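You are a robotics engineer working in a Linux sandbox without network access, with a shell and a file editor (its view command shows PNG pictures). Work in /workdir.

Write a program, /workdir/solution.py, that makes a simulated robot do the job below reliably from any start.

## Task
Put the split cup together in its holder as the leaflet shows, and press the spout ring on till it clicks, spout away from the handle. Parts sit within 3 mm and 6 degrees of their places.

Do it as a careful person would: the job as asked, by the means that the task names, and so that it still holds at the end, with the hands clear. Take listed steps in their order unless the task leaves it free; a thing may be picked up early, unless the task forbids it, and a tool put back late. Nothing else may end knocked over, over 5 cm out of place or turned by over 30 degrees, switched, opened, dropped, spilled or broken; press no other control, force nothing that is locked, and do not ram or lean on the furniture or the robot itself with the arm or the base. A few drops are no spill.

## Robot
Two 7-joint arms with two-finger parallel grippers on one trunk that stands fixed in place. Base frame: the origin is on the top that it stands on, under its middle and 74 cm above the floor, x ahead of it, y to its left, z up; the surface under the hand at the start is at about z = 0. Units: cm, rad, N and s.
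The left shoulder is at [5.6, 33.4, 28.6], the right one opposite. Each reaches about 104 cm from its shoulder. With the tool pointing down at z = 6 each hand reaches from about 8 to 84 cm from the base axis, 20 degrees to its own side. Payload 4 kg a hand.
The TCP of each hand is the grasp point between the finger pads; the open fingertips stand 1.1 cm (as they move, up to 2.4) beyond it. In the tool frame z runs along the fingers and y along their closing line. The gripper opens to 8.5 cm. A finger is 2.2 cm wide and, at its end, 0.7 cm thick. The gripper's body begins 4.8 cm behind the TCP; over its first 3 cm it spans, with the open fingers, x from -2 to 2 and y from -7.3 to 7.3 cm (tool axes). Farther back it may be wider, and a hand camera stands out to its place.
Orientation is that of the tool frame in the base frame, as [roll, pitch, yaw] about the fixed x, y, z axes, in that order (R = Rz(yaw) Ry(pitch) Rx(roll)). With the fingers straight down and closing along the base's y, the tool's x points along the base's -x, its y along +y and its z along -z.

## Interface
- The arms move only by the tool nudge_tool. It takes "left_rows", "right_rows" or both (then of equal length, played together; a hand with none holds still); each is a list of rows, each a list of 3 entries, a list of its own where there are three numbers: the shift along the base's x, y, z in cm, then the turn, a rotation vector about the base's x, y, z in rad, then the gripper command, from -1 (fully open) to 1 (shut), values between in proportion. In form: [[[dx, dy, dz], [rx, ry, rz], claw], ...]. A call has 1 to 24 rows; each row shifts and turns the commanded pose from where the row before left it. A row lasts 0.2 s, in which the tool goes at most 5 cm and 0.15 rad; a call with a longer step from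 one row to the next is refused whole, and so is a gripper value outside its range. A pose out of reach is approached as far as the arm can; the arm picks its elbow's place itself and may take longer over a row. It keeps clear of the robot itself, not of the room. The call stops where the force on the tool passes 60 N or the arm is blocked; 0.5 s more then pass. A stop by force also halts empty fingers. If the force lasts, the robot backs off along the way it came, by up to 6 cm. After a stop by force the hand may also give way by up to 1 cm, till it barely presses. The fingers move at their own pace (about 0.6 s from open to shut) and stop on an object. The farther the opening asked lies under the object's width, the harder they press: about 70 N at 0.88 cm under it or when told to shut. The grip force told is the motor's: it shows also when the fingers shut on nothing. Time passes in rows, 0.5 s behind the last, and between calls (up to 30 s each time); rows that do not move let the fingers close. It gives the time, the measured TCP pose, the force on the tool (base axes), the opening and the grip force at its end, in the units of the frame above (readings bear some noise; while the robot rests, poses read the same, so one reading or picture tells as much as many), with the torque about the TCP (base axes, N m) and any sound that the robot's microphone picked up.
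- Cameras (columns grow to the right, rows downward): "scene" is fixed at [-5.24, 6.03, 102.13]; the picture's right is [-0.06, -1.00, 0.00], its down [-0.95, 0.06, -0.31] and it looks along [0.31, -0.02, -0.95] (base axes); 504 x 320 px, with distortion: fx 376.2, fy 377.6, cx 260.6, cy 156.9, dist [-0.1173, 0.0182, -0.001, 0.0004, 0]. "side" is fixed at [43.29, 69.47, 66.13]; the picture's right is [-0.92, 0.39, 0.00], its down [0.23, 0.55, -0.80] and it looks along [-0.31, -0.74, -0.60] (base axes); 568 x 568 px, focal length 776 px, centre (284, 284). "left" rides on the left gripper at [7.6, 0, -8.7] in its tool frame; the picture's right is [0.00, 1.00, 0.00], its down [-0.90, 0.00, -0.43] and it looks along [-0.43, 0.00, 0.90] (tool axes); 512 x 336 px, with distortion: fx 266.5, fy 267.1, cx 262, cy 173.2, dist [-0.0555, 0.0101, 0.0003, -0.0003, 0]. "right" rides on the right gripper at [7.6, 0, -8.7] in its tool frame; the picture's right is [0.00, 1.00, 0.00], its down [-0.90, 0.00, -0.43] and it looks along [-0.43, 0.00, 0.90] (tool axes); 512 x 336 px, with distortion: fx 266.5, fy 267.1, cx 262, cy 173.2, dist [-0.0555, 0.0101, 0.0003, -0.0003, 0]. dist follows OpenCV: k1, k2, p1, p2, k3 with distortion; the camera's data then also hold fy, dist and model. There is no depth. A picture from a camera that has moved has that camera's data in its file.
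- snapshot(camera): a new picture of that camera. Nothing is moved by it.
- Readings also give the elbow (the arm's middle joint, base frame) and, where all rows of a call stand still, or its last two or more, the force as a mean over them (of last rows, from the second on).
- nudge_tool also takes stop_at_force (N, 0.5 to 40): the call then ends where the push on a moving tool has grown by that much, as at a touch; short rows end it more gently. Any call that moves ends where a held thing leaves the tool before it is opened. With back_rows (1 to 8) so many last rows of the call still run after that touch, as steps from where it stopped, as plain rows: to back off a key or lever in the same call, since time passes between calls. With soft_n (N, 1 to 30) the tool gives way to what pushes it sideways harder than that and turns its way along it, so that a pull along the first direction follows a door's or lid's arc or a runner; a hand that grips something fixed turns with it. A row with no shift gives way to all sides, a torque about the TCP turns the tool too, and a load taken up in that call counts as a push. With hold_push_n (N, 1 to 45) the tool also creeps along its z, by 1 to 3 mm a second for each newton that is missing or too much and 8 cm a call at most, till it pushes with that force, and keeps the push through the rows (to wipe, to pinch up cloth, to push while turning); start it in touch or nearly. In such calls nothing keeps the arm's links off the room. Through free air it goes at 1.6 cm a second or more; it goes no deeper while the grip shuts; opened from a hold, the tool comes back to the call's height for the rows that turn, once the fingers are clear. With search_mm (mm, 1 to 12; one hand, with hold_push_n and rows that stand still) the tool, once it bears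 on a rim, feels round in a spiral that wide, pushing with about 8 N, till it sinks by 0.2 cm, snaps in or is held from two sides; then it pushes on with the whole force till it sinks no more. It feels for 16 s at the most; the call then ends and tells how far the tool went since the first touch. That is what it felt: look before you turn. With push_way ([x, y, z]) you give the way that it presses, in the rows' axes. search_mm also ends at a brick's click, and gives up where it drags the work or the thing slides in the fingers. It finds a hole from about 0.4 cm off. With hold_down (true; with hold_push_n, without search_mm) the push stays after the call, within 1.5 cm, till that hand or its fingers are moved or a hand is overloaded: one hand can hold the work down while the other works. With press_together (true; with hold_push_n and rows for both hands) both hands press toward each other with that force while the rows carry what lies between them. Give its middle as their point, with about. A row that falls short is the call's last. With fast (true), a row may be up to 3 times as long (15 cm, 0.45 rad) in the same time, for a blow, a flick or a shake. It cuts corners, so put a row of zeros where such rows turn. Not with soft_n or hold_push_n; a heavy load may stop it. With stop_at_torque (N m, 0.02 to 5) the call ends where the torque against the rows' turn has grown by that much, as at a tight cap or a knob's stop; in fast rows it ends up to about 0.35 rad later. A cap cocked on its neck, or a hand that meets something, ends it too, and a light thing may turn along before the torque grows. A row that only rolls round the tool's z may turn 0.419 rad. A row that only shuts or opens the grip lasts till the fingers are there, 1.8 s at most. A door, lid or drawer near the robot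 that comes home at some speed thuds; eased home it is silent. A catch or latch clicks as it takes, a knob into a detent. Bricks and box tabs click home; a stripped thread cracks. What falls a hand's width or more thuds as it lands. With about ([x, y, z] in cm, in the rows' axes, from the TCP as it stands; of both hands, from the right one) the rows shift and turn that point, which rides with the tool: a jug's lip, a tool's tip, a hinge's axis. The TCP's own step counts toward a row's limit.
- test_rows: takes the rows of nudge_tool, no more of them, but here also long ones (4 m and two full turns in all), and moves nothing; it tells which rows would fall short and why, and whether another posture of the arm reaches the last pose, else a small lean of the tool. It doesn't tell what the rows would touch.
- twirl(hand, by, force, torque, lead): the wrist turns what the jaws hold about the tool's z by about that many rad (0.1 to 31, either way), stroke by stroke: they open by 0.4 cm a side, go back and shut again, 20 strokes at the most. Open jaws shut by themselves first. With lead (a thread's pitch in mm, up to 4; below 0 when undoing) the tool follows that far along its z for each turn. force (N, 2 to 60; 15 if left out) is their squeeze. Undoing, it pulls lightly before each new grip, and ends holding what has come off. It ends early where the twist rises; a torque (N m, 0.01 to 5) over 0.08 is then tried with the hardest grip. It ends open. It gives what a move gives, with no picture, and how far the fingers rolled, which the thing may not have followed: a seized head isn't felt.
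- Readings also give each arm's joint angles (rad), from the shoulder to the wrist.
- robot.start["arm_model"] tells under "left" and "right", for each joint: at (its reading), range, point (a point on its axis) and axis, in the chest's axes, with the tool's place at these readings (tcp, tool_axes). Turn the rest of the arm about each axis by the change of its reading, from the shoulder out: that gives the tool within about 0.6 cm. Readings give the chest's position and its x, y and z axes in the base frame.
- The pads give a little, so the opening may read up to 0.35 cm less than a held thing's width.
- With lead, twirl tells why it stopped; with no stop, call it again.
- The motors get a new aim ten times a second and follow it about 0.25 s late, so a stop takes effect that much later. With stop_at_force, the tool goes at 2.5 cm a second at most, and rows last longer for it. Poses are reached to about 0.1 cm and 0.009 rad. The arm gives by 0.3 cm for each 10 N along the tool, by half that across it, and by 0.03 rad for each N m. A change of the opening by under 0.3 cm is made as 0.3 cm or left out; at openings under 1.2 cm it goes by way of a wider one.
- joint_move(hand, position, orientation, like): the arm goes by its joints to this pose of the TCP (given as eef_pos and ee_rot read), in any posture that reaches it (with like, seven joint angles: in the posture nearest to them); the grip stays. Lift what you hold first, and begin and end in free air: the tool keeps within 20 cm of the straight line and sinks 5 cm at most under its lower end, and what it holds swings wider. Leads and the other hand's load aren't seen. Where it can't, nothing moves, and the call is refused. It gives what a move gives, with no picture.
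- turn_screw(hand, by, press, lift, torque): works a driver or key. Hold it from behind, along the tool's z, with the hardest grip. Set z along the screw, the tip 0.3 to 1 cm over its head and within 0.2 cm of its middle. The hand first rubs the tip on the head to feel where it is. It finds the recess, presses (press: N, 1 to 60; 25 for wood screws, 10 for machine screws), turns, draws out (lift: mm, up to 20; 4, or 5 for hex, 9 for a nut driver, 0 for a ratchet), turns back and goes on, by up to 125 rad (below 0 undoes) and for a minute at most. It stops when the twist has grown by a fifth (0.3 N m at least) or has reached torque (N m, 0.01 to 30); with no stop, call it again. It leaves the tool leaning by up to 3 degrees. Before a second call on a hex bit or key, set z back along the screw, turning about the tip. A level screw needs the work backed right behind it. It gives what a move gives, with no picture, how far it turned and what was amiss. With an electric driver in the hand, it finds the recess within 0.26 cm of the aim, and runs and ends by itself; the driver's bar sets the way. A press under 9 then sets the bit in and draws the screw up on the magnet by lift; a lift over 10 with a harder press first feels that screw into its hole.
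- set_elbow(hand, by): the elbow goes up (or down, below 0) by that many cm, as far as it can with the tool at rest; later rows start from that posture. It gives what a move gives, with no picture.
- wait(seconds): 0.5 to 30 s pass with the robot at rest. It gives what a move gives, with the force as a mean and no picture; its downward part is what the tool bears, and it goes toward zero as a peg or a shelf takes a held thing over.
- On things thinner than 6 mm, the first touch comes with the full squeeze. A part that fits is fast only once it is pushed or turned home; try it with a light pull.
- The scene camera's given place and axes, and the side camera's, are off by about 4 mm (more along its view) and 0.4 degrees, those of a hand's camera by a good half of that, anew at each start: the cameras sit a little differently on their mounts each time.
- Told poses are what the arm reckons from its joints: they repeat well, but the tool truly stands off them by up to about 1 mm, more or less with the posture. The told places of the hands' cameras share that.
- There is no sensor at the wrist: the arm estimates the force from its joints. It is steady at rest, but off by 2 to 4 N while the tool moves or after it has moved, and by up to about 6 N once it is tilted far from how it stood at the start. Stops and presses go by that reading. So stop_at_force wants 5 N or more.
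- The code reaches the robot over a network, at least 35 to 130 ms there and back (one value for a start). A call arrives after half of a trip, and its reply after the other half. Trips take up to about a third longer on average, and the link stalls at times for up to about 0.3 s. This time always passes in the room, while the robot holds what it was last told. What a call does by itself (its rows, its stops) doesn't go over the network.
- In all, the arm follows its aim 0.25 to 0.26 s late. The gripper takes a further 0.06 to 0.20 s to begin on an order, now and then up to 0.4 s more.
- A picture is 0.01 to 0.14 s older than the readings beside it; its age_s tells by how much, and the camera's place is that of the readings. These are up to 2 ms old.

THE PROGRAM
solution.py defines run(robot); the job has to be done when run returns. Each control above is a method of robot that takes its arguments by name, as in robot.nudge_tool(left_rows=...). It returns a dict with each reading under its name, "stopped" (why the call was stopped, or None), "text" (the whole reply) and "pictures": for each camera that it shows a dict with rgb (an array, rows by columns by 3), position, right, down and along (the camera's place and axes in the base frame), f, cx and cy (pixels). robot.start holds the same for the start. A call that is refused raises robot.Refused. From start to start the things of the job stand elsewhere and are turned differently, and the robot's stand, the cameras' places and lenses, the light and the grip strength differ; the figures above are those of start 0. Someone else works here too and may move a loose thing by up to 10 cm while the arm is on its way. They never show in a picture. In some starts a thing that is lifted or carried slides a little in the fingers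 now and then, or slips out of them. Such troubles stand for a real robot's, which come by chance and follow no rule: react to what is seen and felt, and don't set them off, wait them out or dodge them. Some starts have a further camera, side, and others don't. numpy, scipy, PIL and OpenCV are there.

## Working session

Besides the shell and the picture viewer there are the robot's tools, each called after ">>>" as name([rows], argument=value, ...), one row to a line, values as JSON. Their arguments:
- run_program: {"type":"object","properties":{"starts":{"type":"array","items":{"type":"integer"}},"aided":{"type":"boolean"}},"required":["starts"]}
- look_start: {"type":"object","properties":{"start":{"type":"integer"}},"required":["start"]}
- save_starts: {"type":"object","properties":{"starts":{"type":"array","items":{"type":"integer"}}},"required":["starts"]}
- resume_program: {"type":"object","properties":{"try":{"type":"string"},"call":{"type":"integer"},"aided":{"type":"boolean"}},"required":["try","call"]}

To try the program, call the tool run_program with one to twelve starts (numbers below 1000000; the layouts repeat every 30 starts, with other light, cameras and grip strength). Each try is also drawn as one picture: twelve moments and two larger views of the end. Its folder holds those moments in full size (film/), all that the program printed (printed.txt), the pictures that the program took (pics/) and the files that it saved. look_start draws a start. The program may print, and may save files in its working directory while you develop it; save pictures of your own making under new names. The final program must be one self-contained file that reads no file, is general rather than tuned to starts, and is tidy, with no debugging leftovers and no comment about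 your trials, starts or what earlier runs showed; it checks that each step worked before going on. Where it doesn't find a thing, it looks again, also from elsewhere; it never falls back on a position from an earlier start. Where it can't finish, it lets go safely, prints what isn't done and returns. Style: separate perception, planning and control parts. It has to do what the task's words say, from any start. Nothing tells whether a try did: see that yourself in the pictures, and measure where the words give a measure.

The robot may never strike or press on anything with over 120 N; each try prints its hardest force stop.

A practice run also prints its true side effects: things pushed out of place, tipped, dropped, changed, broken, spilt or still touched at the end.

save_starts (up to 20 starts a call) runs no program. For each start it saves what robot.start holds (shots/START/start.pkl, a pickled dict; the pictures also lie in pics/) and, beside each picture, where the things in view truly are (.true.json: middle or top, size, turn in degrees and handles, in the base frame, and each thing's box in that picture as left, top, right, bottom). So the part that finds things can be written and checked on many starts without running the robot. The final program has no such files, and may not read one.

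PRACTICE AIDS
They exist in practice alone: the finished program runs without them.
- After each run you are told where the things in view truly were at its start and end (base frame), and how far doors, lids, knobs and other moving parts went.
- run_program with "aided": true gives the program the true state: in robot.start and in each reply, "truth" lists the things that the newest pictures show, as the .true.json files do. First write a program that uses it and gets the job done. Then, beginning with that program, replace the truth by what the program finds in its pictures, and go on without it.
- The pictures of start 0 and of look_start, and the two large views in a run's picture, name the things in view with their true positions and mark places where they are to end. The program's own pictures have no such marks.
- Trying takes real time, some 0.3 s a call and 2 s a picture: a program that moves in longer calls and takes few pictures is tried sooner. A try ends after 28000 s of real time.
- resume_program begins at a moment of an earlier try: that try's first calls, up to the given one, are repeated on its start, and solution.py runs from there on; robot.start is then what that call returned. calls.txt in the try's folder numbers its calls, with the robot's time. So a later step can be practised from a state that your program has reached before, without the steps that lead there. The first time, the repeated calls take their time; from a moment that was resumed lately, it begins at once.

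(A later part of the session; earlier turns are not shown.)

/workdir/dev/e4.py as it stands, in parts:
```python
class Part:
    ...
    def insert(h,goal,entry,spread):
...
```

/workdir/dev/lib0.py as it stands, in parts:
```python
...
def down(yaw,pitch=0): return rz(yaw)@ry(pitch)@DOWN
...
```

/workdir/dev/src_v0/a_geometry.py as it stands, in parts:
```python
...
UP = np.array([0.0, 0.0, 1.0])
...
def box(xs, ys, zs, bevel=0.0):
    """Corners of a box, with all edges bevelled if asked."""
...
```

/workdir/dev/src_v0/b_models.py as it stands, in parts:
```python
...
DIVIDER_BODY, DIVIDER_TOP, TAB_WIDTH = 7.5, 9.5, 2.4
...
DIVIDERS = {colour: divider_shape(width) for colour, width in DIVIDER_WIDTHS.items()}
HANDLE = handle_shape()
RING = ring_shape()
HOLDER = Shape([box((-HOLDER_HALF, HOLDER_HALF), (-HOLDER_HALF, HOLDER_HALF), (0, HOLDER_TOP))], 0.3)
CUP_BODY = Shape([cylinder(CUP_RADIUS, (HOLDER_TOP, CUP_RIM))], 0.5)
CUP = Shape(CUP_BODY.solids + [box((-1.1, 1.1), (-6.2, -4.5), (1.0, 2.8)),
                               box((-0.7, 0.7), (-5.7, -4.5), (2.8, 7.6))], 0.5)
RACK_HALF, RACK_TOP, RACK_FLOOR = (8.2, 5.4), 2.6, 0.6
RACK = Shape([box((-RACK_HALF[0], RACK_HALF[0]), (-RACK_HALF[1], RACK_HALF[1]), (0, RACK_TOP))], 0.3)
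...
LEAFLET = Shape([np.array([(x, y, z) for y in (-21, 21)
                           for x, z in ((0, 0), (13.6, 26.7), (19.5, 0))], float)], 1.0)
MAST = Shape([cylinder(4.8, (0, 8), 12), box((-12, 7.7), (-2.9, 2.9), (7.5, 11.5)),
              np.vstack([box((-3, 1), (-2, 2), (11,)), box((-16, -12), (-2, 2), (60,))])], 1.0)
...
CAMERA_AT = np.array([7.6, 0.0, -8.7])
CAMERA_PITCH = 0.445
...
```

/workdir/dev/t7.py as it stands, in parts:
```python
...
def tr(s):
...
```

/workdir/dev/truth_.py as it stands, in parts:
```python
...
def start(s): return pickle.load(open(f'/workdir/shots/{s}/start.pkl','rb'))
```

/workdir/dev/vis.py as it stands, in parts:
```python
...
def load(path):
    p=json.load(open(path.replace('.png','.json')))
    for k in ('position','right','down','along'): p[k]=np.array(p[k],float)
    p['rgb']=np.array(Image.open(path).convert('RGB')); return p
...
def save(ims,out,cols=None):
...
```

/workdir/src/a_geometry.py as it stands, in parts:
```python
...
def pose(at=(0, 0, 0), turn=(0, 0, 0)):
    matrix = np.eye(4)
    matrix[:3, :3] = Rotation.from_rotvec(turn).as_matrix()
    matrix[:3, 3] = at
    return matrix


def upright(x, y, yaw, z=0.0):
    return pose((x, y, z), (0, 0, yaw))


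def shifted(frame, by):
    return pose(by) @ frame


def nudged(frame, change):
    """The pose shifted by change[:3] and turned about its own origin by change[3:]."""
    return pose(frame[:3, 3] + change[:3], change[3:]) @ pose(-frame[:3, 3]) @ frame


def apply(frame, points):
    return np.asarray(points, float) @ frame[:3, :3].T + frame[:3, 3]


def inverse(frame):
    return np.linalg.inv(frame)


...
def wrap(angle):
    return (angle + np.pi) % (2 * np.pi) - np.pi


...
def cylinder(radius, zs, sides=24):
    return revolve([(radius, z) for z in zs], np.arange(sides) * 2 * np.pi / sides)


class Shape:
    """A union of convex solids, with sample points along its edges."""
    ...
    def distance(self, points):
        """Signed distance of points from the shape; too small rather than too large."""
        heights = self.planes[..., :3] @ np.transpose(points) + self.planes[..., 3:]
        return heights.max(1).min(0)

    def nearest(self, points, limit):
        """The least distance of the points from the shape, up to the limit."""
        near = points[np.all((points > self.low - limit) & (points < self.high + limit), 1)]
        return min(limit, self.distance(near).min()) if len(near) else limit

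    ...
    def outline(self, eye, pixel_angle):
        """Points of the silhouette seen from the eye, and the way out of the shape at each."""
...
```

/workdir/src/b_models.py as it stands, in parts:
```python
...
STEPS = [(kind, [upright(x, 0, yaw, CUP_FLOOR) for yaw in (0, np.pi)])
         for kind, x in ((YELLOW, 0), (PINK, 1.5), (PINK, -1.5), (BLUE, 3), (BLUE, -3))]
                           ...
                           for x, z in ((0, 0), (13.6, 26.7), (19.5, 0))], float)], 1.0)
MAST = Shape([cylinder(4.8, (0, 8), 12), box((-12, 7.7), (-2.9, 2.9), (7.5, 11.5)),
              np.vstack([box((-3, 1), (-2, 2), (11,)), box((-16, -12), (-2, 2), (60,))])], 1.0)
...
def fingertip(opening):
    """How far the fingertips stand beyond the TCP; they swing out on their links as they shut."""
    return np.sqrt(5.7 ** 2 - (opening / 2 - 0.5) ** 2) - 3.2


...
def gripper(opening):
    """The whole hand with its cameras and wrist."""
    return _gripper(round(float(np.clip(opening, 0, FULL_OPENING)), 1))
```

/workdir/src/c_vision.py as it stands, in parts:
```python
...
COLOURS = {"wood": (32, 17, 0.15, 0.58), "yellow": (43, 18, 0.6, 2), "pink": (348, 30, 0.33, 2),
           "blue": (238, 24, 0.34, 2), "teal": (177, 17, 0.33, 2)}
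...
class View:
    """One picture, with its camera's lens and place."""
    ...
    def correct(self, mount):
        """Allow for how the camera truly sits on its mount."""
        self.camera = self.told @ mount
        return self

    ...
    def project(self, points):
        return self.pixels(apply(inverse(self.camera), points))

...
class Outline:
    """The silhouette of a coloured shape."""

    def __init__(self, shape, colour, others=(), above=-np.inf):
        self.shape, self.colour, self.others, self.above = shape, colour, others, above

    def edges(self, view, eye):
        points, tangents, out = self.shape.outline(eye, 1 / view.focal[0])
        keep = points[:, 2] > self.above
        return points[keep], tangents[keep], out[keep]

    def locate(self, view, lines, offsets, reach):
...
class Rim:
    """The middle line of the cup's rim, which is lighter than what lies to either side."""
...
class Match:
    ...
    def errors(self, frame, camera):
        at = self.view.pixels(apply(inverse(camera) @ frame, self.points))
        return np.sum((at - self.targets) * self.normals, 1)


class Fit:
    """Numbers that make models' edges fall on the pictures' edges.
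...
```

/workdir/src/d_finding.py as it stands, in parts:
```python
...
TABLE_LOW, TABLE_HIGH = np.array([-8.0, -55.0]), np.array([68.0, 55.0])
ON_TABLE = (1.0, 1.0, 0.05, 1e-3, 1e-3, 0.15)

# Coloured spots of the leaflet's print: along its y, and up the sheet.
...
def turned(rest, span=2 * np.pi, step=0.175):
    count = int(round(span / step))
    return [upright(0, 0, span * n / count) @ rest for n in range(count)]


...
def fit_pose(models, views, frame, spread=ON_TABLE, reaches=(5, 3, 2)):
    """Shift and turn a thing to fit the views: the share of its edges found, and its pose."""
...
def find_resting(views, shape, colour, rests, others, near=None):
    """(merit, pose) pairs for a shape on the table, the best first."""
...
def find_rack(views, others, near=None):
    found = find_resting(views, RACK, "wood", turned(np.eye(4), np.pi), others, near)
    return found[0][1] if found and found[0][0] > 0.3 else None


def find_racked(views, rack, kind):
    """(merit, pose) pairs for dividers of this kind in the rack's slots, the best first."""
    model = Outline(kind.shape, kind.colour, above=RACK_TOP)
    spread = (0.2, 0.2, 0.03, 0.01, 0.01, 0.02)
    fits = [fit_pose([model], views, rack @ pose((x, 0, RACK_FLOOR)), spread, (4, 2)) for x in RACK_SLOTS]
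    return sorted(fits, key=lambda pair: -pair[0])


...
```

```bash
cd /workdir; python3 - <<'EOF'
def sub(path, old, new, count=1):
    s=open(path).read(); assert old in s, (path, old); open(path,'w').write(s.replace(old,new,count))
sub('src/c_vision.py','''    def __init__(self, shape, colour, others=(), above=-np.inf):
        self.shape, self.colour, self.others, self.above = shape, colour, others, above

    def edges(self, view, eye):
        points, tangents, out = self.shape.outline(eye, 1 / view.focal[0])
        keep = points[:, 2] > self.above
        return points[keep], tangents[keep], out[keep]
''','''    def __init__(self, shape, colour, others=()):
        self.shape, self.colour, self.others = shape, colour, others

    def edges(self, view, eye):
        return self.shape.outline(eye, 1 / view.focal[0])
''')
sub('src/d_finding.py','''    model = Outline(kind.shape, kind.colour, above=RACK_TOP)
''','''    model = Outline(kind.shape, kind.colour, [Body(RACK, rack)])
''')
sub('src/d_finding.py','''ON_TABLE = (1.0, 1.0, 0.05, 1e-3, 1e-3, 0.15)
''','''
# How far a thing's shift and turn may be from what is expected.
ON_TABLE = (1.0, 1.0, 0.05, 1e-3, 1e-3, 0.15)
IN_RACK = (0.3, 0.3, 0.05, 0.02, 0.02, 0.05)
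''')
EOF
cat > src/e_scene.py <<'EOF'


# --- What is known about the table. ----------------------------------------------------

@dataclass(eq=False)
class Part:
    """where is None while the part is in a hand or has not been found."""
    kind: Kind
    where: np.ndarray = None
    racked: bool = False
    placed: bool = False


class Scene:
    def __init__(self):
        self.leaflet = self.cup = self.rack = None
        self.parts = [Part(kind) for kind, _ in STEPS]

    def bodies(self, *without):
        """All that is known to stand about, but for the given parts and shapes."""
        things = [Body(LEAFLET, self.leaflet), Body(HOLDER, self.cup, "wood"), Body(CUP, self.cup),
                  Body(RACK, self.rack, "wood")]
        things += [Body(part.kind.shape, part.where, part.kind.colour)
                   for part in self.parts if part not in without]
        return ROBOT + [body for body in things if body.frame is not None and body.shape not in without]

    def loose(self, kind=None):
        return [part for part in self.parts if not part.placed and kind in (None, part.kind)]

    def find_parts(self, views):
        """Find the rack and every part that is not yet on the cup."""
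        for part in self.loose():
            part.where, part.racked = None, False
        self.rack = find_rack(views, self.bodies(RACK))
        for kind in DIVIDERS:
            if self.rack is not None and self.loose(kind):
                for part, (merit, frame) in zip(self.loose(kind), find_racked(views, self.rack, kind)):
                    if merit > 0.12:
                        part.where, part.racked = frame, True
        for part in reversed(self.loose()):
            if part.where is None:
                merit, frame = self._search(part, views)
                part.where = frame if merit > 0.3 else None

    def _search(self, part, views, near=None):
        kind = part.kind
        found = find_resting(views, kind.shape, kind.colour, turned(np.eye(4)), self.bodies(part), near)
        return found[0] if found else (0.0, None)

    def follow_part(self, part, view, search):
        """Bring a part's pose up to date from a close view; False if it is not seen there."""
        model = Outline(part.kind.shape, part.kind.colour, self.bodies(part))
        fits = [fit_pose([model], [view], part.where, IN_RACK if part.racked else ON_TABLE, (8, 5, 3, 2, 2))]
        if search and not part.racked:
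            fits.append(self._search(part, [view], part.where[:3, 3]))
        merit, frame = max(fits, key=lambda pair: pair[0])
        log("FOLLOW", part.kind.name, [round(float(m), 2) for m, _ in fits], vec(frame), "was", vec(part.where))  # DEV
        if merit > 0.5:
            part.where = frame
        return merit > 0.5

    def sight_held(self, view, cup, kind, held, opening, play):
        """One view of a held part over the cup: the cup's pose, the part's pose in the tool and
        the share of the part's edges found. play is how far the part may have slid."""
        pivot = pose((0, 0, fingertip(opening) - 0.6))
        others = self.bodies(HOLDER) + [Body(kind.shape, view.tool @ held)]
        rim_others = [body for body in others if body.shape is not CUP]
        models = [Outline(HOLDER, "wood", others), Rim(rim_others),
                  Outline(kind.shape, kind.colour, self.bodies(CUP))]

        def place(x):
            moved = cup @ pose(x[:3], x[3:6])
            slid = view.tool @ pivot @ pose(x[6:9], x[9:]) @ inverse(pivot) @ held
            return [(moved, view.camera), (moved, view.camera), (slid, view.camera)]

        fit = Fit([(model, view) for model in models], place,
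                  np.concatenate([(0.08, 0.08, 0.08, 0.002, 0.002, 0.004), play]))
        log("AIM", vec(inverse(fit.places[0][0]) @ fit.places[2][0]), "x", fit.x, fit.support.round(2), fit.count, "doubt", fit.doubt[6:])  # DEV
        return fit.places[0][0], inverse(view.tool) @ fit.places[2][0], fit.support[2]

    def sight_placed(self, part, view, frame):
        """The share of a part's edges found near this pose on the cup, and how far above it it is."""
        model = Outline(part.kind.shape, part.kind.colour, self.bodies(part, CUP) + [Body(CUP_BODY, self.cup)])
        fit = Fit([(model, view)], lambda x: [(nudged(frame, x), view.camera)],
                  (0.04, 0.04, 0.5, 0.005, 0.005, 0.02), (8, 5, 3, 2))
        log("PLACED", part.kind.name, fit.support, fit.count, fit.x)  # DEV
        return fit.support[0], fit.x[2]
EOF
cat > src/f_planning.py <<'EOF'


# =====================================================================================
# Planning
# =====================================================================================

DOWN = np.diag([-1.0, 1.0, -1.0, 1.0])
WRIST = (0, 0, -31.0)
TWIST_LIMIT = 2.75
CLEAR = 3.0
FAR_LOOK, NEAR_LOOK, HOVER = 10.0, 3.5, 12.5


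def tool_pose(at, yaw, lean=0.0):
    """Fingers down. At yaw 0 the camera is on the -x side; a lean tips the wrist away from it."""
    return pose(at, (0, 0, yaw)) @ pose(turn=(0, lean, 0)) @ DOWN


def backed(tool, by):
    return tool @ pose((0, 0, -by))


def at_height(frame, z):
    return shifted(frame, UP * (z - frame[2, 3]))


PARKED = {"left": tool_pose((32, 42, 38), np.pi), "right": tool_pose((32, -42, 38), np.pi)}

# Two rounds of places from which the hand cameras see the whole table.
STATIONS = [[("right", tool_pose((26, -32, 38), np.pi / 2)), ("right", tool_pose((38, -8, 38), np.pi, 0.2)),
             ("left", tool_pose((26, 28, 38), -np.pi / 2)), ("left", tool_pose((24, 8, 38), np.pi))],
            [("left", tool_pose((42, 22, 38), np.pi, 0.2)), ("left", tool_pose((16, 10, 38), -np.pi / 2)),
             ("right", tool_pose((42, -26, 38), np.pi, 0.2)), ("right", tool_pose((16, -12, 38), np.pi / 2)),
             ("right", tool_pose((30, 0, 38), np.pi / 2))]]


# --- Ways for a hand. ------------------------------------------------------------------

def heading_and_tilt(tool):
    """A tool's orientation as a turn about the vertical after a tilt about a level axis."""
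    turn = Rotation.from_matrix((tool @ DOWN)[:3, :3])
    yaw = wrap(2 * np.arctan2(*turn.as_quat()[2:]))
    return yaw, (Rotation.from_rotvec(-yaw * UP) * turn).as_rotvec()


def bearing(side, tool):
    """Direction of the wrist from its arm's shoulder."""
    x, y, _ = apply(tool, WRIST) - SHOULDERS[side]
    return np.arctan2(y, x)


def twist_of(side, tool):
    """About how far the last joint stands from the middle of its range."""
    return wrap(heading_and_tilt(tool)[0] - bearing(side, tool) + np.pi)


def strain(side, tool):
    """Zero for a pose that an arm reaches with ease, infinite for one that it can't."""
    reach = np.linalg.norm(apply(tool, WRIST) - SHOULDERS[side])
    nearness = max((31 - reach) / 5.5, (reach - 66) / 7, (abs(twist_of(side, tool)) - 2) / (TWIST_LIMIT - 2))
    return np.inf if nearness > 1 else max(nearness, 0) ** 2


def between(start, goal, turn=None, step=4.0, swing=0.13):
    """Poses along a straight move, without the first; turn is the change of heading."""
    (yaw, tilt), (last_yaw, last_tilt) = heading_and_tilt(start), heading_and_tilt(goal)
    turn = wrap(last_yaw - yaw) if turn is None else turn
    shift = goal[:3, 3] - start[:3, 3]
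    angle = np.hypot(turn, np.linalg.norm(last_tilt - tilt) * 1.2)
    count = max(1, int(np.ceil(max(np.linalg.norm(shift) / step, angle / swing))))
    return [pose(start[:3, 3] + share * shift, (yaw + share * turn) * UP)
            @ pose(turn=tilt + share * (last_tilt - tilt)) @ DOWN
            for share in np.arange(1, count + 1) / count]


def gap(body, other):
    """Room between two bodies, up to CLEAR."""
    relative = inverse(other.frame) @ body.frame
    return min(other.shape.nearest(apply(relative, body.shape.points), CLEAR),
               body.shape.nearest(apply(inverse(relative), other.shape.points), CLEAR))


def room_for(load, tool, obstacles):
    """Least room between the obstacles or the table and the load, whose poses are in the tool frame."""
    room = CLEAR
    for carried in load:
        body = Body(carried.shape, tool @ carried.frame)
        corners = apply(body.frame, body.shape.corners)
        low, high = corners.min(0) - CLEAR, corners.max(0) + CLEAR
        room = min(room, corners[:, 2].min())
        for other in obstacles:
            theirs = apply(other.frame, other.shape.corners)
            if np.all(theirs.min(0) < high) and np.all(theirs.max(0) > low):
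                room = min(room, gap(body, other))
    return room


def empty_hand(opening):
    return [Body(gripper(opening), np.eye(4))]


def routes(side, start, twist, goal, load, obstacles, step):
    """Ways from start to goal that keep clear of the obstacles, lowest first."""
    turn = twist_of(side, goal) - twist + wrap(bearing(side, goal) - bearing(side, start))
    ends = min(room_for(load, start, obstacles), room_for(load, goal, obstacles))
    level = max(start[2, 3], goal[2, 3])
    for height in [level + rise for rise in (0, 4, 8, 13, 19, 26, 34) if level + rise < 50]:
        first, last = at_height(start, height), at_height(goal, height)
        across = between(first, last, turn, step)
        if any(room_for(load, tool, obstacles) < 1.5 for tool in [first] + across):
            continue
        rise, fall = (between(a, b, 0, step) if abs(a[2, 3] - b[2, 3]) > 0.01 else []
                      for a, b in ((start, first), (last, goal)))
        if all(room_for(load, tool, obstacles) >= min(ends, 1.0) - 0.3 for tool in rise + fall):
            yield rise + across + fall


# --- Grips. ----------------------------------------------------------------------------

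# tool is the tool's pose in the part's frame; width is the part's between the pads.
Grip = namedtuple("Grip", "tool width opening cost")
Plan = namedtuple("Plan", "cost side part grip goal")
LEANS = (0, 0.3, -0.3, 0.55, -0.55)


def pinch(point, depth, yaw, lean, width, opening, cost=0.0):
    """A grip whose fingertips reach by depth past the point."""
    tool = backed(tool_pose(point, yaw, lean), fingertip(width) - depth)
    return Grip(tool, width, opening, cost + 4 * lean ** 2)


TAB_GRIPS = [pinch((0, 0, DIVIDER_BODY + 1.0 + 0.2 * abs(lean)), 0.55, yaw, lean, TAB_WIDTH, 4.2)
             for yaw in (0, np.pi) for lean in LEANS]
LOOP_GRIPS = [pinch((0, 0.7 + 0.6 * abs(lean), 4.2), 1.6, yaw, lean, 1.45, 4.0, cost)
              for yaw, cost in ((np.pi / 2, 0.0), (-np.pi / 2, 0.1)) for lean in LEANS + (0.8, -0.8)]
COLLAR_GRIPS = [pinch(apply(upright(0, 0, angle), (0, 4.48, 2.0 + 0.45 * abs(lean))), 0.6, angle + yaw,
                      lean, 0.4, 2.2, 0.3 * abs(angle))
                for angle in (0, 0.45, -0.45, 0.8, -0.8, 2.35, -2.35) for yaw in (0, np.pi) for lean in LEANS]
GRIPS = {YELLOW: TAB_GRIPS, PINK: TAB_GRIPS, BLUE: TAB_GRIPS, HANDLE: LOOP_GRIPS, RING: COLLAR_GRIPS}


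def pick_cost(part, grip, obstacles):
    """What it costs, in tight room and poor sight, to take a part with this grip."""
    tool = part.where @ grip.tool
    room = min(room_for(empty_hand(grip.opening), backed(tool, by), obstacles)
               for by in (0, NEAR_LOOK, FAR_LOOK))
    behind = [apply(inverse(tool), body.frame[:3, 3]) for body in obstacles if body.colour == part.kind.colour]
    blends = any(-5 < x < 0 and abs(y) < 3 for x, y, _ in behind)
    return np.inf if room < 0.3 else max(0, 1.5 - room) + 0.5 * blends


def plans(scene, parts, goals):
    """Ways to take one of the parts to one of the goals in a single grip, the best first."""
    found = []
    for part in parts:
        obstacles = scene.bodies(part)
        for grip in GRIPS[part.kind]:
            pick = part.where @ grip.tool
            options = [(sum(strain(side, tool) for tool in (pick, backed(pick, FAR_LOOK), goal @ grip.tool,
                                                            at_height(goal, HOVER) @ grip.tool)), side, goal)
                       for side in SHOULDERS for goal in goals]
            options = [option for option in options if np.isfinite(option[0])
                       and room_for(empty_hand(grip.width + 0.6), option[2] @ grip.tool, obstacles) > 0.1]
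            cost = grip.cost + pick_cost(part, grip, obstacles) if options else np.inf
            found += [Plan(cost + more, side, part, grip, goal) for more, side, goal in options]
    return sorted((plan for plan in found if np.isfinite(plan.cost)), key=lambda plan: plan.cost)
EOF
cat > dev/t9.py <<'EOF'
from t7 import *
def log(*a): pass
exec(open('/workdir/src/f_planning.py').read())
def scene_of(s):
    T=tr(s); sc=Scene(); sc.leaflet=T['leaflet']; sc.cup=T['cup']; sc.rack=T.get('rack')
    dv=list(T['div'])
    for p in sc.parts:
        if p.kind is HANDLE: p.where=T['handle']
        elif p.kind is RING: p.where=T['ring']
        else:
            k=[i for i,(c,_) in enumerate(dv) if c==p.kind.colour]
            if k: p.where=dv.pop(k[0])[1]; p.racked=True
    return sc
if __name__=='__main__':
  for s in map(int,sys.argv[1:]):
    sc=scene_of(s); out=[]; t=time.time()
    for kind,goals in STEPS:
        ps=plans(sc,[p for p in sc.loose(kind) if p.where is not None],[sc.cup@g for g in goals])
        if not ps: out.append('NONE'); continue
        p=ps[0]; out.append('%s%.1f/l%.1f(%d)'%(p.side[0],p.cost,np.linalg.norm(heading_and_tilt(p.grip.tool)[1]),len(ps)))
        p.part.where=p.goal; p.part.placed=True
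    print(s,' '.join(out),round(time.time()-t,1),flush=True)
EOF
cd dev; sed -i 's/^import vis, truth_ as TR/import vis, truth_ as TR\ndef log(*a): print(*a)\ndef vec(T): return np.concatenate([T[:3, 3], np.degrees(Rotation.from_matrix(T[:3, :3]).as_rotvec())]).round(2)/' p0.py
cat > p0.py <<'EOF'
import sys, glob, time; sys.path.insert(0,'/workdir/dev')
for f in sorted(glob.glob('/workdir/src/[a-f]_*.py')): exec(compile(open(f).read(),f,'exec'))
import vis, truth_ as TR
def log(*a): print(*a)
def vec(T): return np.concatenate([T[:3, 3], np.degrees(Rotation.from_matrix(T[:3, :3]).as_rotvec())]).round(2)
np.set_printoptions(precision=3,suppress=True,linewidth=170)
CAM=pose(CAMERA_AT); CAM[:3,:3]=np.array([[0,1,0],[-np.cos(CAMERA_PITCH),0,-np.sin(CAMERA_PITCH)],[-np.sin(CAMERA_PITCH),0,np.cos(CAMERA_PITCH)]]).T
def lv(path,opening=8.5,mount=None):
    p=vis.load(path)
    if 'scene' in path or 'side' in path: return View(p)
    v=View(p,View(p).told@inverse(CAM),opening)
    return v if mount is None else v.correct(mount)
def draw(fit,k=3,views=None,crop=True,gain=1):
    out={}
    for m,pl in zip(fit.matches,fit.places):
        v=m.view
        if id(v) not in out: out[id(v)]=[cv2.resize(np.clip(v.image*gain,0,255).astype(np.uint8),None,fx=k,fy=k,interpolation=cv2.INTER_CUBIC),[]]
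        im=out[id(v)][0]; e=m.errors(*pl)
        for t,n,ee in zip(m.targets,m.normals,e):
            a=(t+0.5)*k-0.5; b=(t+n*ee+0.5)*k-0.5
            cv2.line(im,tuple(np.round(a).astype(int)),tuple(np.round(b).astype(int)),(0,255,0) if abs(ee)<0.5 else (255,255,0) if abs(ee)<1 else (255,0,0),1)
            out[id(v)][1].append(a)
    ims=[]
    for im,p in out.values():
        if crop and len(p):
            p=np.array(p); lo=np.maximum(p.min(0)-10*k,0).astype(int); hi=(p.max(0)+10*k).astype(int); im=im[lo[1]:hi[1],lo[0]:hi[0]]
        ims.append(im)
    return ims
EOF
sed -i '/^def log(\*a): pass/d; /^exec(open/d' t9.py
(python3 t9.py $(seq 0 14) > /tmp/a.txt 2>&1 &  python3 t9.py $(seq 15 29) > /tmp/b.txt 2>&1; wait); cat /tmp/a.txt /tmp/b.txt
```

```text
0 l0.0/l0.0(20) r0.0/l0.0(42) l0.0/l0.0(22) r0.0/l0.0(36) r0.0/l0.0(20) r0.0/l0.0(4) l0.1/l0.0(53) 1.7
1 l0.0/l0.0(16) l0.0/l0.0(34) r0.1/l0.0(16) r0.1/l0.0(28) r0.1/l0.0(12) l0.8/l0.0(9) l0.1/l0.0(56) 1.5
2 r0.0/l0.0(16) r0.0/l0.0(28) r0.0/l0.0(16) r0.0/l0.0(24) r0.0/l0.0(12) NONE l0.1/l0.0(92) 1.6
3 l0.0/l0.0(16) l0.0/l0.0(34) l0.0/l0.0(16) l0.0/l0.0(40) l0.0/l0.0(18) r0.0/l0.0(15) l0.2/l0.0(47) 1.6
4 r0.0/l0.0(16) r0.0/l0.0(32) l0.0/l0.0(16) r0.0/l0.0(22) r0.0/l0.0(12) NONE r0.2/l0.0(61) 1.4
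5 r0.0/l0.0(18) r0.0/l0.0(34) l0.0/l0.0(16) r0.0/l0.0(28) r0.0/l0.0(14) r0.7/l0.0(13) l0.1/l0.0(59) 1.9
6 r0.4/l0.0(8) r0.2/l0.0(20) l0.4/l0.0(12) r0.4/l0.0(16) r0.1/l0.0(10) r0.1/l0.0(15) r0.4/l0.0(52) 1.1
7 l0.0/l0.0(18) l0.0/l0.0(34) l0.0/l0.0(18) r0.1/l0.0(32) r0.2/l0.0(16) r0.0/l0.0(16) l0.3/l0.0(50) 1.3
8 r0.0/l0.0(16) r0.0/l0.0(28) r0.0/l0.0(16) r0.0/l0.0(24) r0.0/l0.0(12) l0.1/l0.0(10) l0.1/l0.0(37) 1.5
9 l0.4/l0.3(8) r0.2/l0.0(22) r0.4/l0.3(14) r0.0/l0.0(12) r0.1/l0.0(6) l0.1/l0.0(15) l0.1/l0.0(65) 1.2
10 l0.0/l0.0(22) l0.0/l0.0(36) l0.0/l0.0(18) r0.0/l0.0(38) r0.0/l0.0(18) r0.0/l0.0(13) l0.1/l0.0(70) 1.4
11 r0.2/l0.0(16) l0.0/l0.0(28) r0.3/l0.0(12) r0.5/l0.0(20) r0.5/l0.3(10) l1.9/l0.0(3) r0.1/l0.0(85) 1.7
12 r0.0/l0.0(12) r0.0/l0.0(28) r0.0/l0.0(16) r0.4/l0.3(12) r0.0/l0.0(8) l2.3/l0.3(4) l0.1/l0.0(60) 1.5
13 r0.0/l0.0(16) r0.0/l0.0(28) r0.0/l0.0(12) r0.1/l0.0(18) r0.2/l0.0(8) NONE l0.1/l0.0(79) 1.3
14 l0.0/l0.0(18) l0.0/l0.0(34) l0.0/l0.0(18) r0.0/l0.0(32) r0.0/l0.0(16) r0.0/l0.0(11) l0.1/l0.0(68) 1.5
15 r0.0/l0.0(12) r0.0/l0.0(28) r0.1/l0.0(16) r0.2/l0.0(14) r0.0/l0.0(8) r0.7/l0.0(21) r0.1/l0.0(83) 1.9
16 r0.0/l0.0(18) r0.0/l0.0(36) l0.0/l0.0(18) r0.0/l0.0(36) r0.0/l0.0(20) l0.2/l0.0(8) l0.3/l0.0(42) 1.5
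17 r0.0/l0.0(16) r0.0/l0.0(32) r0.1/l0.0(16) r0.0/l0.0(32) r0.0/l0.0(16) l0.1/l0.0(8) r0.1/l0.0(66) 1.3
18 l0.0/l0.0(14) l0.0/l0.0(24) l0.0/l0.0(14) r0.2/l0.0(32) l0.1/l0.0(16) r0.7/l0.0(22) l0.2/l0.0(65) 1.3
19 l0.0/l0.0(18) l0.0/l0.0(34) l0.0/l0.0(18) r0.0/l0.0(32) r0.0/l0.0(16) r0.0/l0.0(10) r0.1/l0.0(78) 1.7
20 r0.0/l0.0(18) r0.0/l0.0(32) l0.0/l0.0(14) r0.0/l0.0(30) r0.0/l0.0(14) r0.5/l0.0(6) r0.1/l0.0(81) 1.9
21 l0.4/l0.3(14) l0.1/l0.0(20) r0.3/l0.0(10) r0.0/l0.0(22) r0.1/l0.0(10) r0.0/l0.0(21) r0.2/l0.0(46) 1.4
22 r0.0/l0.0(20) r0.0/l0.0(40) r0.0/l0.0(20) r0.0/l0.0(44) r0.0/l0.0(20) l0.5/l0.3(12) r0.1/l0.0(79) 1.9
23 l0.0/l0.0(16) r0.0/l0.0(34) l0.0/l0.0(16) r0.0/l0.0(32) r0.0/l0.0(18) l0.1/l0.0(10) l0.1/l0.0(64) 1.2
24 l0.0/l0.0(16) r0.0/l0.0(34) l0.0/l0.0(18) r0.0/l0.0(28) r0.0/l0.0(16) r0.0/l0.0(12) l0.1/l0.0(69) 1.4
25 l0.0/l0.0(18) l0.0/l0.0(38) l0.0/l0.0(18) r0.0/l0.0(40) r0.0/l0.0(20) l0.1/l0.0(10) l0.1/l0.0(58) 1.6
26 r0.0/l0.0(16) r0.0/l0.0(32) r0.0/l0.0(16) r0.0/l0.0(24) r0.0/l0.0(10) l0.1/l0.0(9) l0.2/l0.0(68) 1.4
27 r0.0/l0.0(16) r0.0/l0.0(28) r0.0/l0.0(16) r0.0/l0.0(18) r0.0/l0.0(10) r0.0/l0.0(14) l0.1/l0.0(55) 1.4
28 r0.0/l0.0(20) r0.0/l0.0(40) r0.0/l0.0(20) r0.0/l0.0(32) r0.0/l0.0(16) l0.5/l0.3(6) l0.1/l0.0(64) 1.5
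29 l0.0/l0.0(24) r0.0/l0.0(44) l0.0/l0.0(20) r0.0/l0.0(40) r0.0/l0.0(20) l0.4/l0.0(5) r0.1/l0.0(73) 1.5
```

```bash
cd /workdir/dev; python3 - <<'EOF'
from t7 import *
ims=[]
for s in (2,4,13,11):
    T=tr(s); print(s,vec(T['handle']))
    d=[d for d in glob.glob(f'../runs/0*_start{s}') if d.split('/')[-1][:3] in ('008','009','010')][0]
    fs=[f for f in sorted(glob.glob(d+'/pics/*.png')) if '000_' not in f and 'scene' not in f]
    for f in [fs[2],fs[3]]+glob.glob(d+'/pics/000_side.png')[:1]+[d+'/pics/000_scene.png']:
        v=lv(f); k=3
        im=cv2.resize(np.clip(v.image*1.4,0,255).astype(np.uint8),None,fx=k,fy=k,interpolation=cv2.INTER_CUBIC)
        P,_,_=MAST.outline(v.camera[:3,3],1/v.focal[0])
        for p in v.project(P): cv2.circle(im,tuple(((p+0.5)*k).astype(int)),1,(255,0,0),-1)
        c=(v.project(np.array([3.,0,6]))*k).astype(int)
        ims.append(cv2.getRectSubPix(im,(400,400),(float(np.clip(c[0],200,im.shape[1]-200)),float(np.clip(c[1],200,im.shape[0]-200)))))
    while len(ims)%4: ims.append(np.zeros((400,400,3),np.uint8))
vis.save(ims,'../v/m.png',4)
EOF
```

```text
2 [  8.1   2.    0.    0.    0.  177. ]
4 [  9.2   4.    0.    0.    0.  152. ]
13 [ 12.9   0.7   0.    0.    0.  179. ]
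11 [  4.8 -10.5   0.    0.    0.  -36. ]
```

View /workdir/v/m.png

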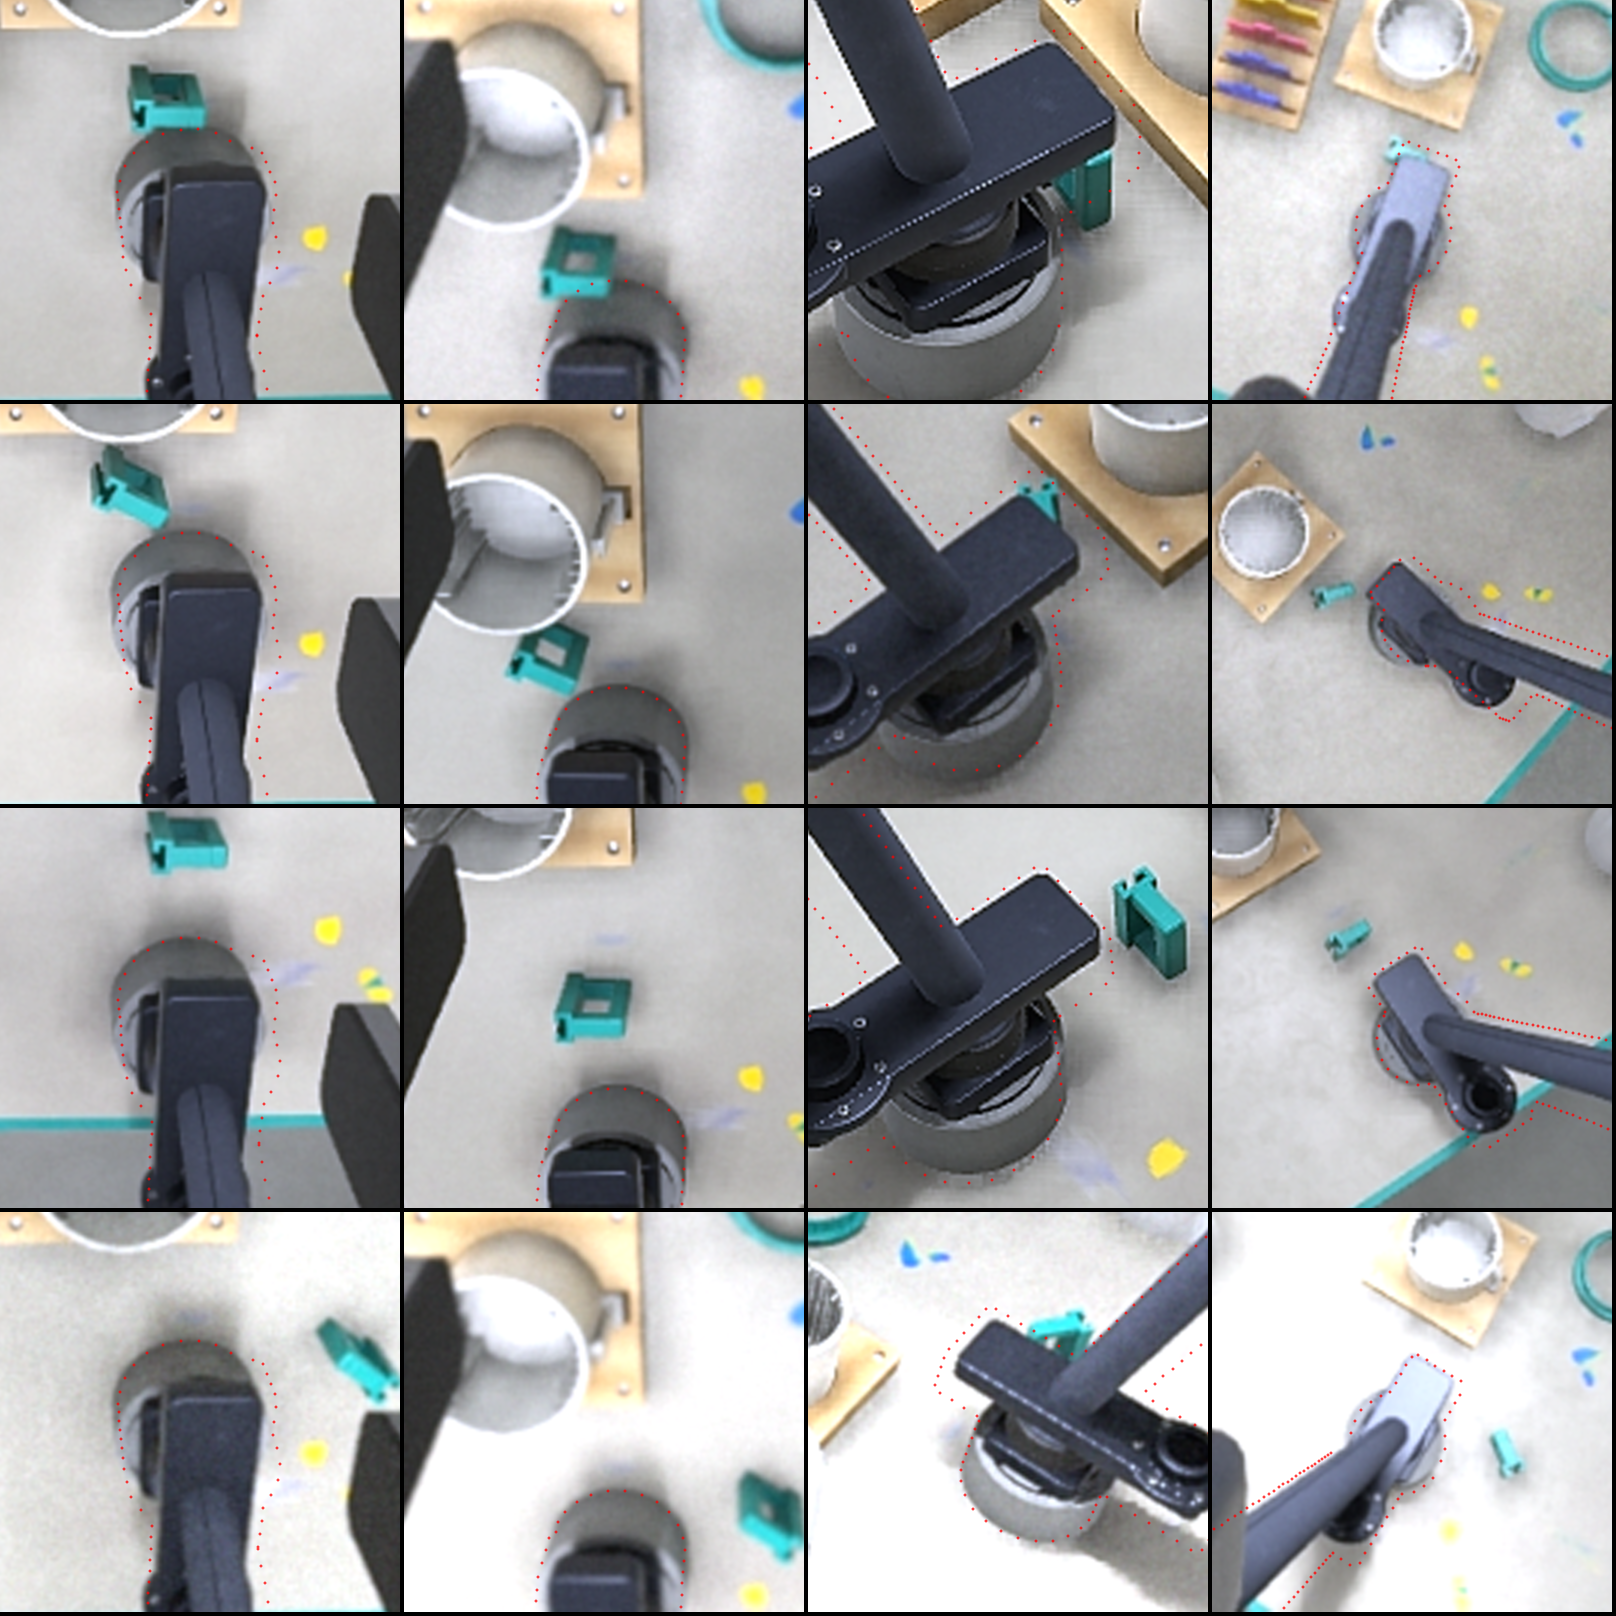

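```bash
cd /workdir/dev; python3 - <<'EOF'
from t7 import *
COLOURS['dark']=(235,45,0.12,0.6)
views=[]
for s in (2,4,13,11,0,6,8,20):
    d=[d for d in glob.glob(f'../runs/0*_start{s}') if d.split('/')[-1][:3] in ('008','009','010')][0]
    fs=[f for f in sorted(glob.glob(d+'/pics/*.png')) if '000_' not in f and 'scene' not in f]
    views+=[lv(f) for f in [fs[2]]+glob.glob(d+'/pics/000_side.png')[:1]]
ims=[]
M=Shape([box((-3,7.4),(-2.4,2.4),(9.3,10.9))],0.3)
for v in views[:16]:
    k=4
    im=cv2.resize(np.clip(v.image*1.6,0,255).astype(np.uint8),None,fx=k,fy=k,interpolation=cv2.INTER_CUBIC)
    for p in v.project(M.points): cv2.circle(im,tuple(((p+0.5)*k).astype(int)),1,(255,0,0),-1)
    c=(v.project(np.array([4.,0,10]))*k).astype(int)
    ims.append(cv2.getRectSubPix(im,(360,360),(float(np.clip(c[0],180,im.shape[1]-180)),float(np.clip(c[1],180,im.shape[0]-180)))))
vis.save(ims[:12],'../v/m.png',4)
EOF
```

```text
(no output)
```

View /workdir/v/m.png

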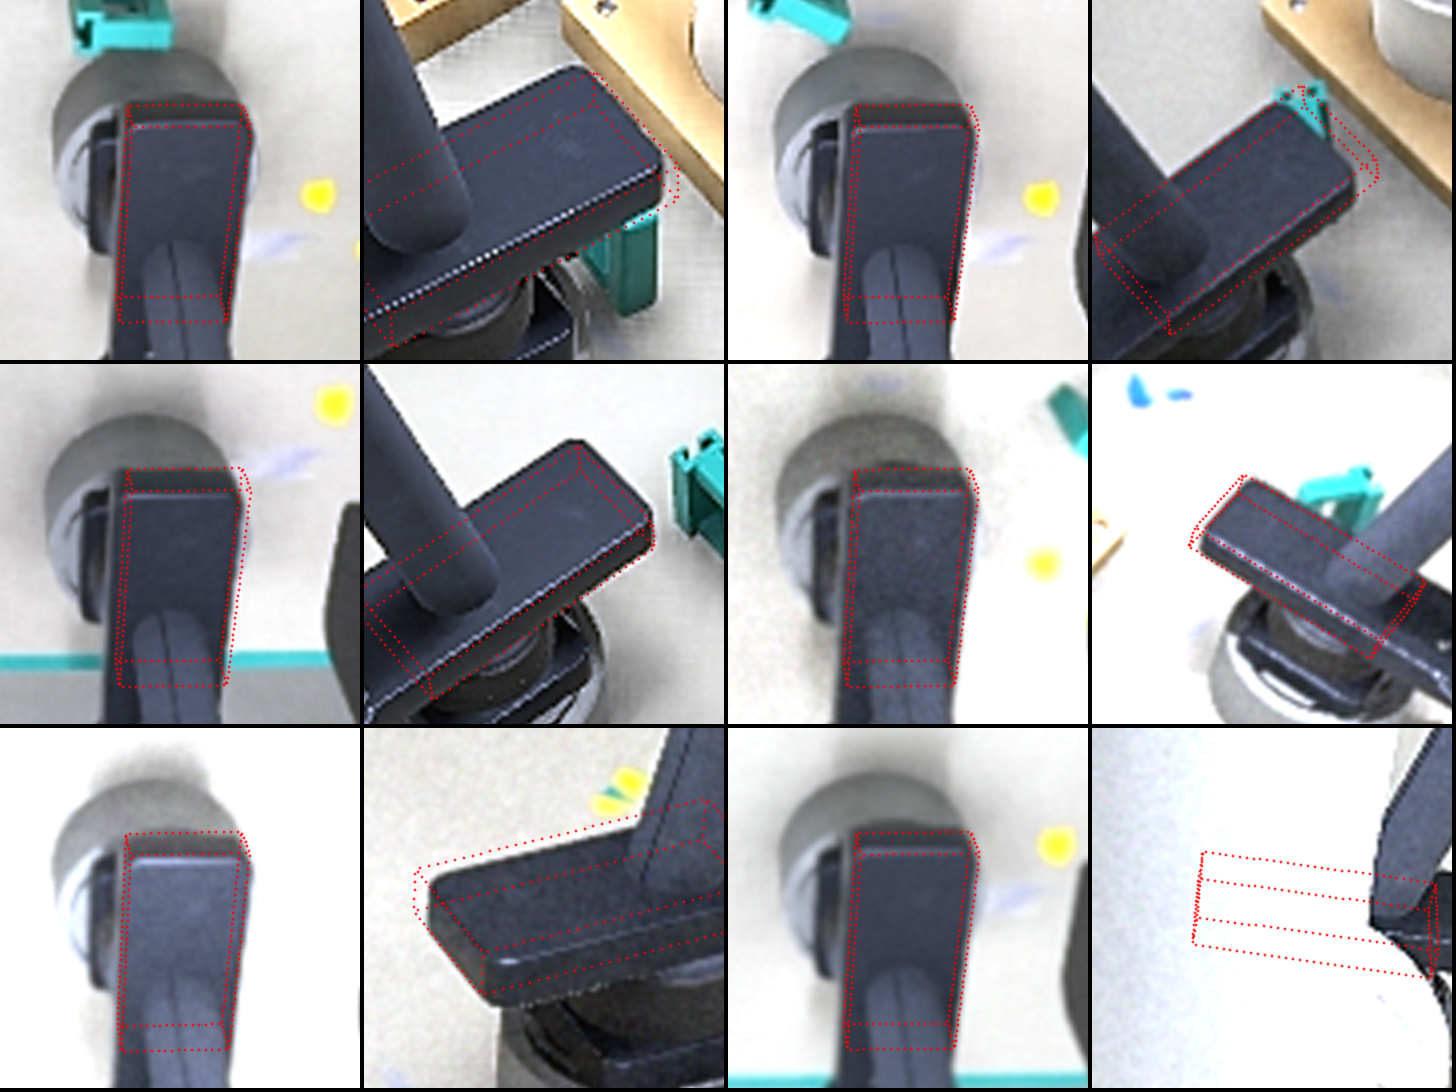

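```bash
cd /workdir; python3 - <<'EOF'
def sub(path, old, new, count=1):
    s=open(path).read(); assert old in s, (path, old); open(path,'w').write(s.replace(old,new,count))
sub('src/b_models.py','cylinder(4.8, (0, 8), 12), box((-12, 7.7), (-2.9, 2.9), (7.5, 11.5)),','cylinder(4.8, (0, 9), 16), box((-12, 7.4), (-2.55, 2.55), (9, 11)),')
s=open('src/f_planning.py').read()
s=s[:s.index('# --- Grips.')]+'''# --- Grips. ----------------------------------------------------------------------------

# tool is the tool's pose in the part's frame; width is the part's between the pads.
Grip = namedtuple("Grip", "tool width opening cost")
Plan = namedtuple("Plan", "cost side part grip goal")
LEANS = np.linspace(-0.8, 0.8, 9)
LET_GO = 1.0


def pinch(point, depth, yaw, lean, width, opening, cost=0.0):
    """A grip whose fingertips reach by depth past the point."""
    tool = backed(tool_pose(point, yaw, lean), fingertip(width) - depth)
    return Grip(tool, width, opening, cost + 4 * lean ** 2)


def tab_grips():
    return [pinch((0, 0, DIVIDER_BODY + 1.0 + 0.2 * abs(lean)), 0.55, yaw, lean, TAB_WIDTH, 4.2)
            for yaw in (0, np.pi) for lean in LEANS]


def handle_grips():
    across = [pinch((0, 0.7 + 0.6 * abs(lean), 4.2), 1.6, yaw, lean, 1.45, opening, cost + (4 - opening) / 3)
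              for yaw, cost in ((np.pi / 2, 0.0), (-np.pi / 2, 0.1)) for lean in LEANS for opening in (4, 2.8)]
    along = [pinch((0, 0, 3.6), 1.1, yaw, lean, 4.38, 6.2) for yaw in (0, np.pi) for lean in LEANS]
    return across + along


def collar_grips():
    return [pinch(apply(upright(0, 0, angle), (0, 4.48, 2.0 + 0.45 * abs(lean))), 0.6, angle + yaw, lean,
                  0.4, 2.2, 0.3 * abs(angle))
            for angle in np.linspace(-2.4, 2.4, 13) for yaw in (0, np.pi) for lean in LEANS[1:-1]]


GRIPS = {**dict.fromkeys(DIVIDERS, tab_grips()), HANDLE: handle_grips(), RING: collar_grips()}


def pick_cost(part, grip, obstacles):
    """What it costs, in tight room and poor sight, to take a part with this grip."""
    tool = part.where @ grip.tool
    room = min(room_for(empty_hand(grip.opening), backed(tool, by), obstacles)
               for by in (0, NEAR_LOOK, FAR_LOOK))
    alike = [apply(inverse(tool), body.frame[:3, 3]) for body in obstacles if body.colour == part.kind.colour]
    blends = any(-5 < x < 0 and abs(y) < 3 for x, y, _ in alike)
    return np.inf if room < 0.3 else 2 * max(0, 1.3 - room) + 0.5 * blends


def plans(scene, parts, goals):
    """Ways to take one of the parts to one of the goals in a single grip, the best first."""
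    found = []
    for part in parts:
        obstacles = scene.bodies(part)
        for grip in GRIPS[part.kind]:
            pick, options = part.where @ grip.tool, []
            for goal in goals:
                tools = (pick, backed(pick, FAR_LOOK), goal @ grip.tool, at_height(goal, HOVER) @ grip.tool)
                strains = {side: sum(strain(side, tool) for tool in tools) for side in SHOULDERS}
                if (np.isfinite(min(strains.values()))
                        and room_for(empty_hand(grip.width + LET_GO), goal @ grip.tool, obstacles) > 0.1):
                    options += [(cost, side, goal) for side, cost in strains.items()]
            cost = grip.cost + pick_cost(part, grip, obstacles) if options else np.inf
            found += [Plan(cost + more, side, part, grip, goal) for more, side, goal in options]
    return sorted((plan for plan in found if np.isfinite(plan.cost)), key=lambda plan: plan.cost)


def free_spots(obstacles, count):
    """Places on the table with room round them and in good reach of both hands, the best first."""
    spots = np.array([(x, y, 1.0) for x in range(16, 50, 2) for y in range(-30, 31, 2)])
    room = np.min([body.shape.distance(apply(inverse(body.frame), spots)) for body in obstacles], 0)
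    reach = np.linalg.norm(spots[:, None, :2] - np.array(list(SHOULDERS.values()))[:, :2], axis=2)
    merit = np.minimum(room, 11) - 0.4 * np.maximum(26 - reach.min(1), 0) - 0.15 * np.maximum(reach.max(1) - 55, 0)
    return spots[np.argsort(-merit)[:count], :2]


def resting_goals(scene, part):
    """Upright poses for a part on free places of the table."""
    return [upright(x, y, yaw) for x, y in free_spots(scene.bodies(part), 1)
            for yaw in np.arange(6) * np.pi / 3]
'''
open('src/f_planning.py','w').write(s)
EOF
cat > dev/t10.py <<'EOF'
from t9 import *
for s in map(int,sys.argv[1:]):
    sc=scene_of(s); t=time.time()
    for p,(kind,goals) in zip(sc.parts[:5],STEPS): p.where=sc.cup@goals[0]; p.placed=True
    p=sc.parts[5]
    def show(ps): return ' '.join('%s%.1f/l%.1f/w%.1f'%(p.side[0],p.cost,np.linalg.norm(heading_and_tilt(p.grip.tool)[1]),p.grip.opening) for p in ps[:4])+' (%d)'%len(ps)
    ps=plans(sc,[p],[sc.cup@STEPS[5][1][0]]); g=resting_goals(sc,p); p2=plans(sc,[p],g)
    print(s,'direct',show(ps),'| staged',g[0][:2,3],show(p2),round(time.time()-t,1))
EOF
cd dev; python3 t10.py 2 4 13 11 12 1 5 28
```

```text
2 direct  (0) | staged [ 38. -28.] r2.4/l0.4/w6.2 l2.4/l0.4/w6.2 l2.4/l0.4/w6.2 l2.4/l0.4/w6.2 (7) 1.7
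4 direct r2.1/l0.2/w4.0 r2.4/l0.2/w2.8 l3.2/l0.2/w4.0 l3.5/l0.2/w2.8 (6) | staged [ 20. -14.] r2.2/l0.2/w4.0 r2.2/l0.2/w4.0 r2.5/l0.2/w2.8 r2.5/l0.2/w2.8 (26) 1.6
13 direct  (0) | staged [ 18. -12.] l0.0/l0.0/w6.2 l0.0/l0.0/w6.2 l0.0/l0.0/w6.2 l0.0/l0.0/w6.2 (45) 1.8
11 direct l2.0/l0.4/w4.0 l2.2/l0.2/w4.0 l2.2/l0.2/w2.8 l2.4/l0.4/w2.8 (13) | staged [ 42. -28.] l0.5/l0.2/w6.2 l0.7/l0.2/w6.2 l0.7/l0.4/w6.2 l0.7/l0.2/w6.2 (62) 1.4
12 direct l3.0/l0.2/w4.0 l3.1/l0.2/w4.0 r3.1/l0.2/w4.0 l3.2/l0.2/w2.8 (12) | staged [42. 24.] l0.7/l0.2/w6.2 l0.7/l0.2/w6.2 r0.7/l0.2/w6.2 l0.7/l0.2/w6.2 (133) 1.9
1 direct l1.2/l0.0/w4.0 l1.6/l0.2/w4.0 r1.7/l0.0/w4.0 l1.8/l0.0/w2.8 (22) | staged [ 36. -14.] l1.1/l0.0/w4.0 l1.1/l0.0/w4.0 l1.1/l0.0/w4.0 l1.1/l0.0/w4.0 (192) 1.9
5 direct r1.0/l0.0/w4.0 l1.1/l0.0/w4.0 r1.1/l0.2/w4.0 l1.2/l0.2/w4.0 (28) | staged [ 32. -18.] l1.0/l0.2/w6.2 l1.0/l0.2/w6.2 l1.0/l0.2/w6.2 r1.0/l0.0/w4.0 (166) 2.2
28 direct l0.3/l0.2/w4.0 l0.6/l0.0/w4.0 l0.7/l0.2/w2.8 l0.7/l0.4/w4.0 (12) | staged [ 48. -26.] l0.3/l0.2/w6.2 l0.6/l0.4/w6.2 l0.7/l0.2/w4.0 l0.7/l0.4/w4.0 (71) 1.5
```

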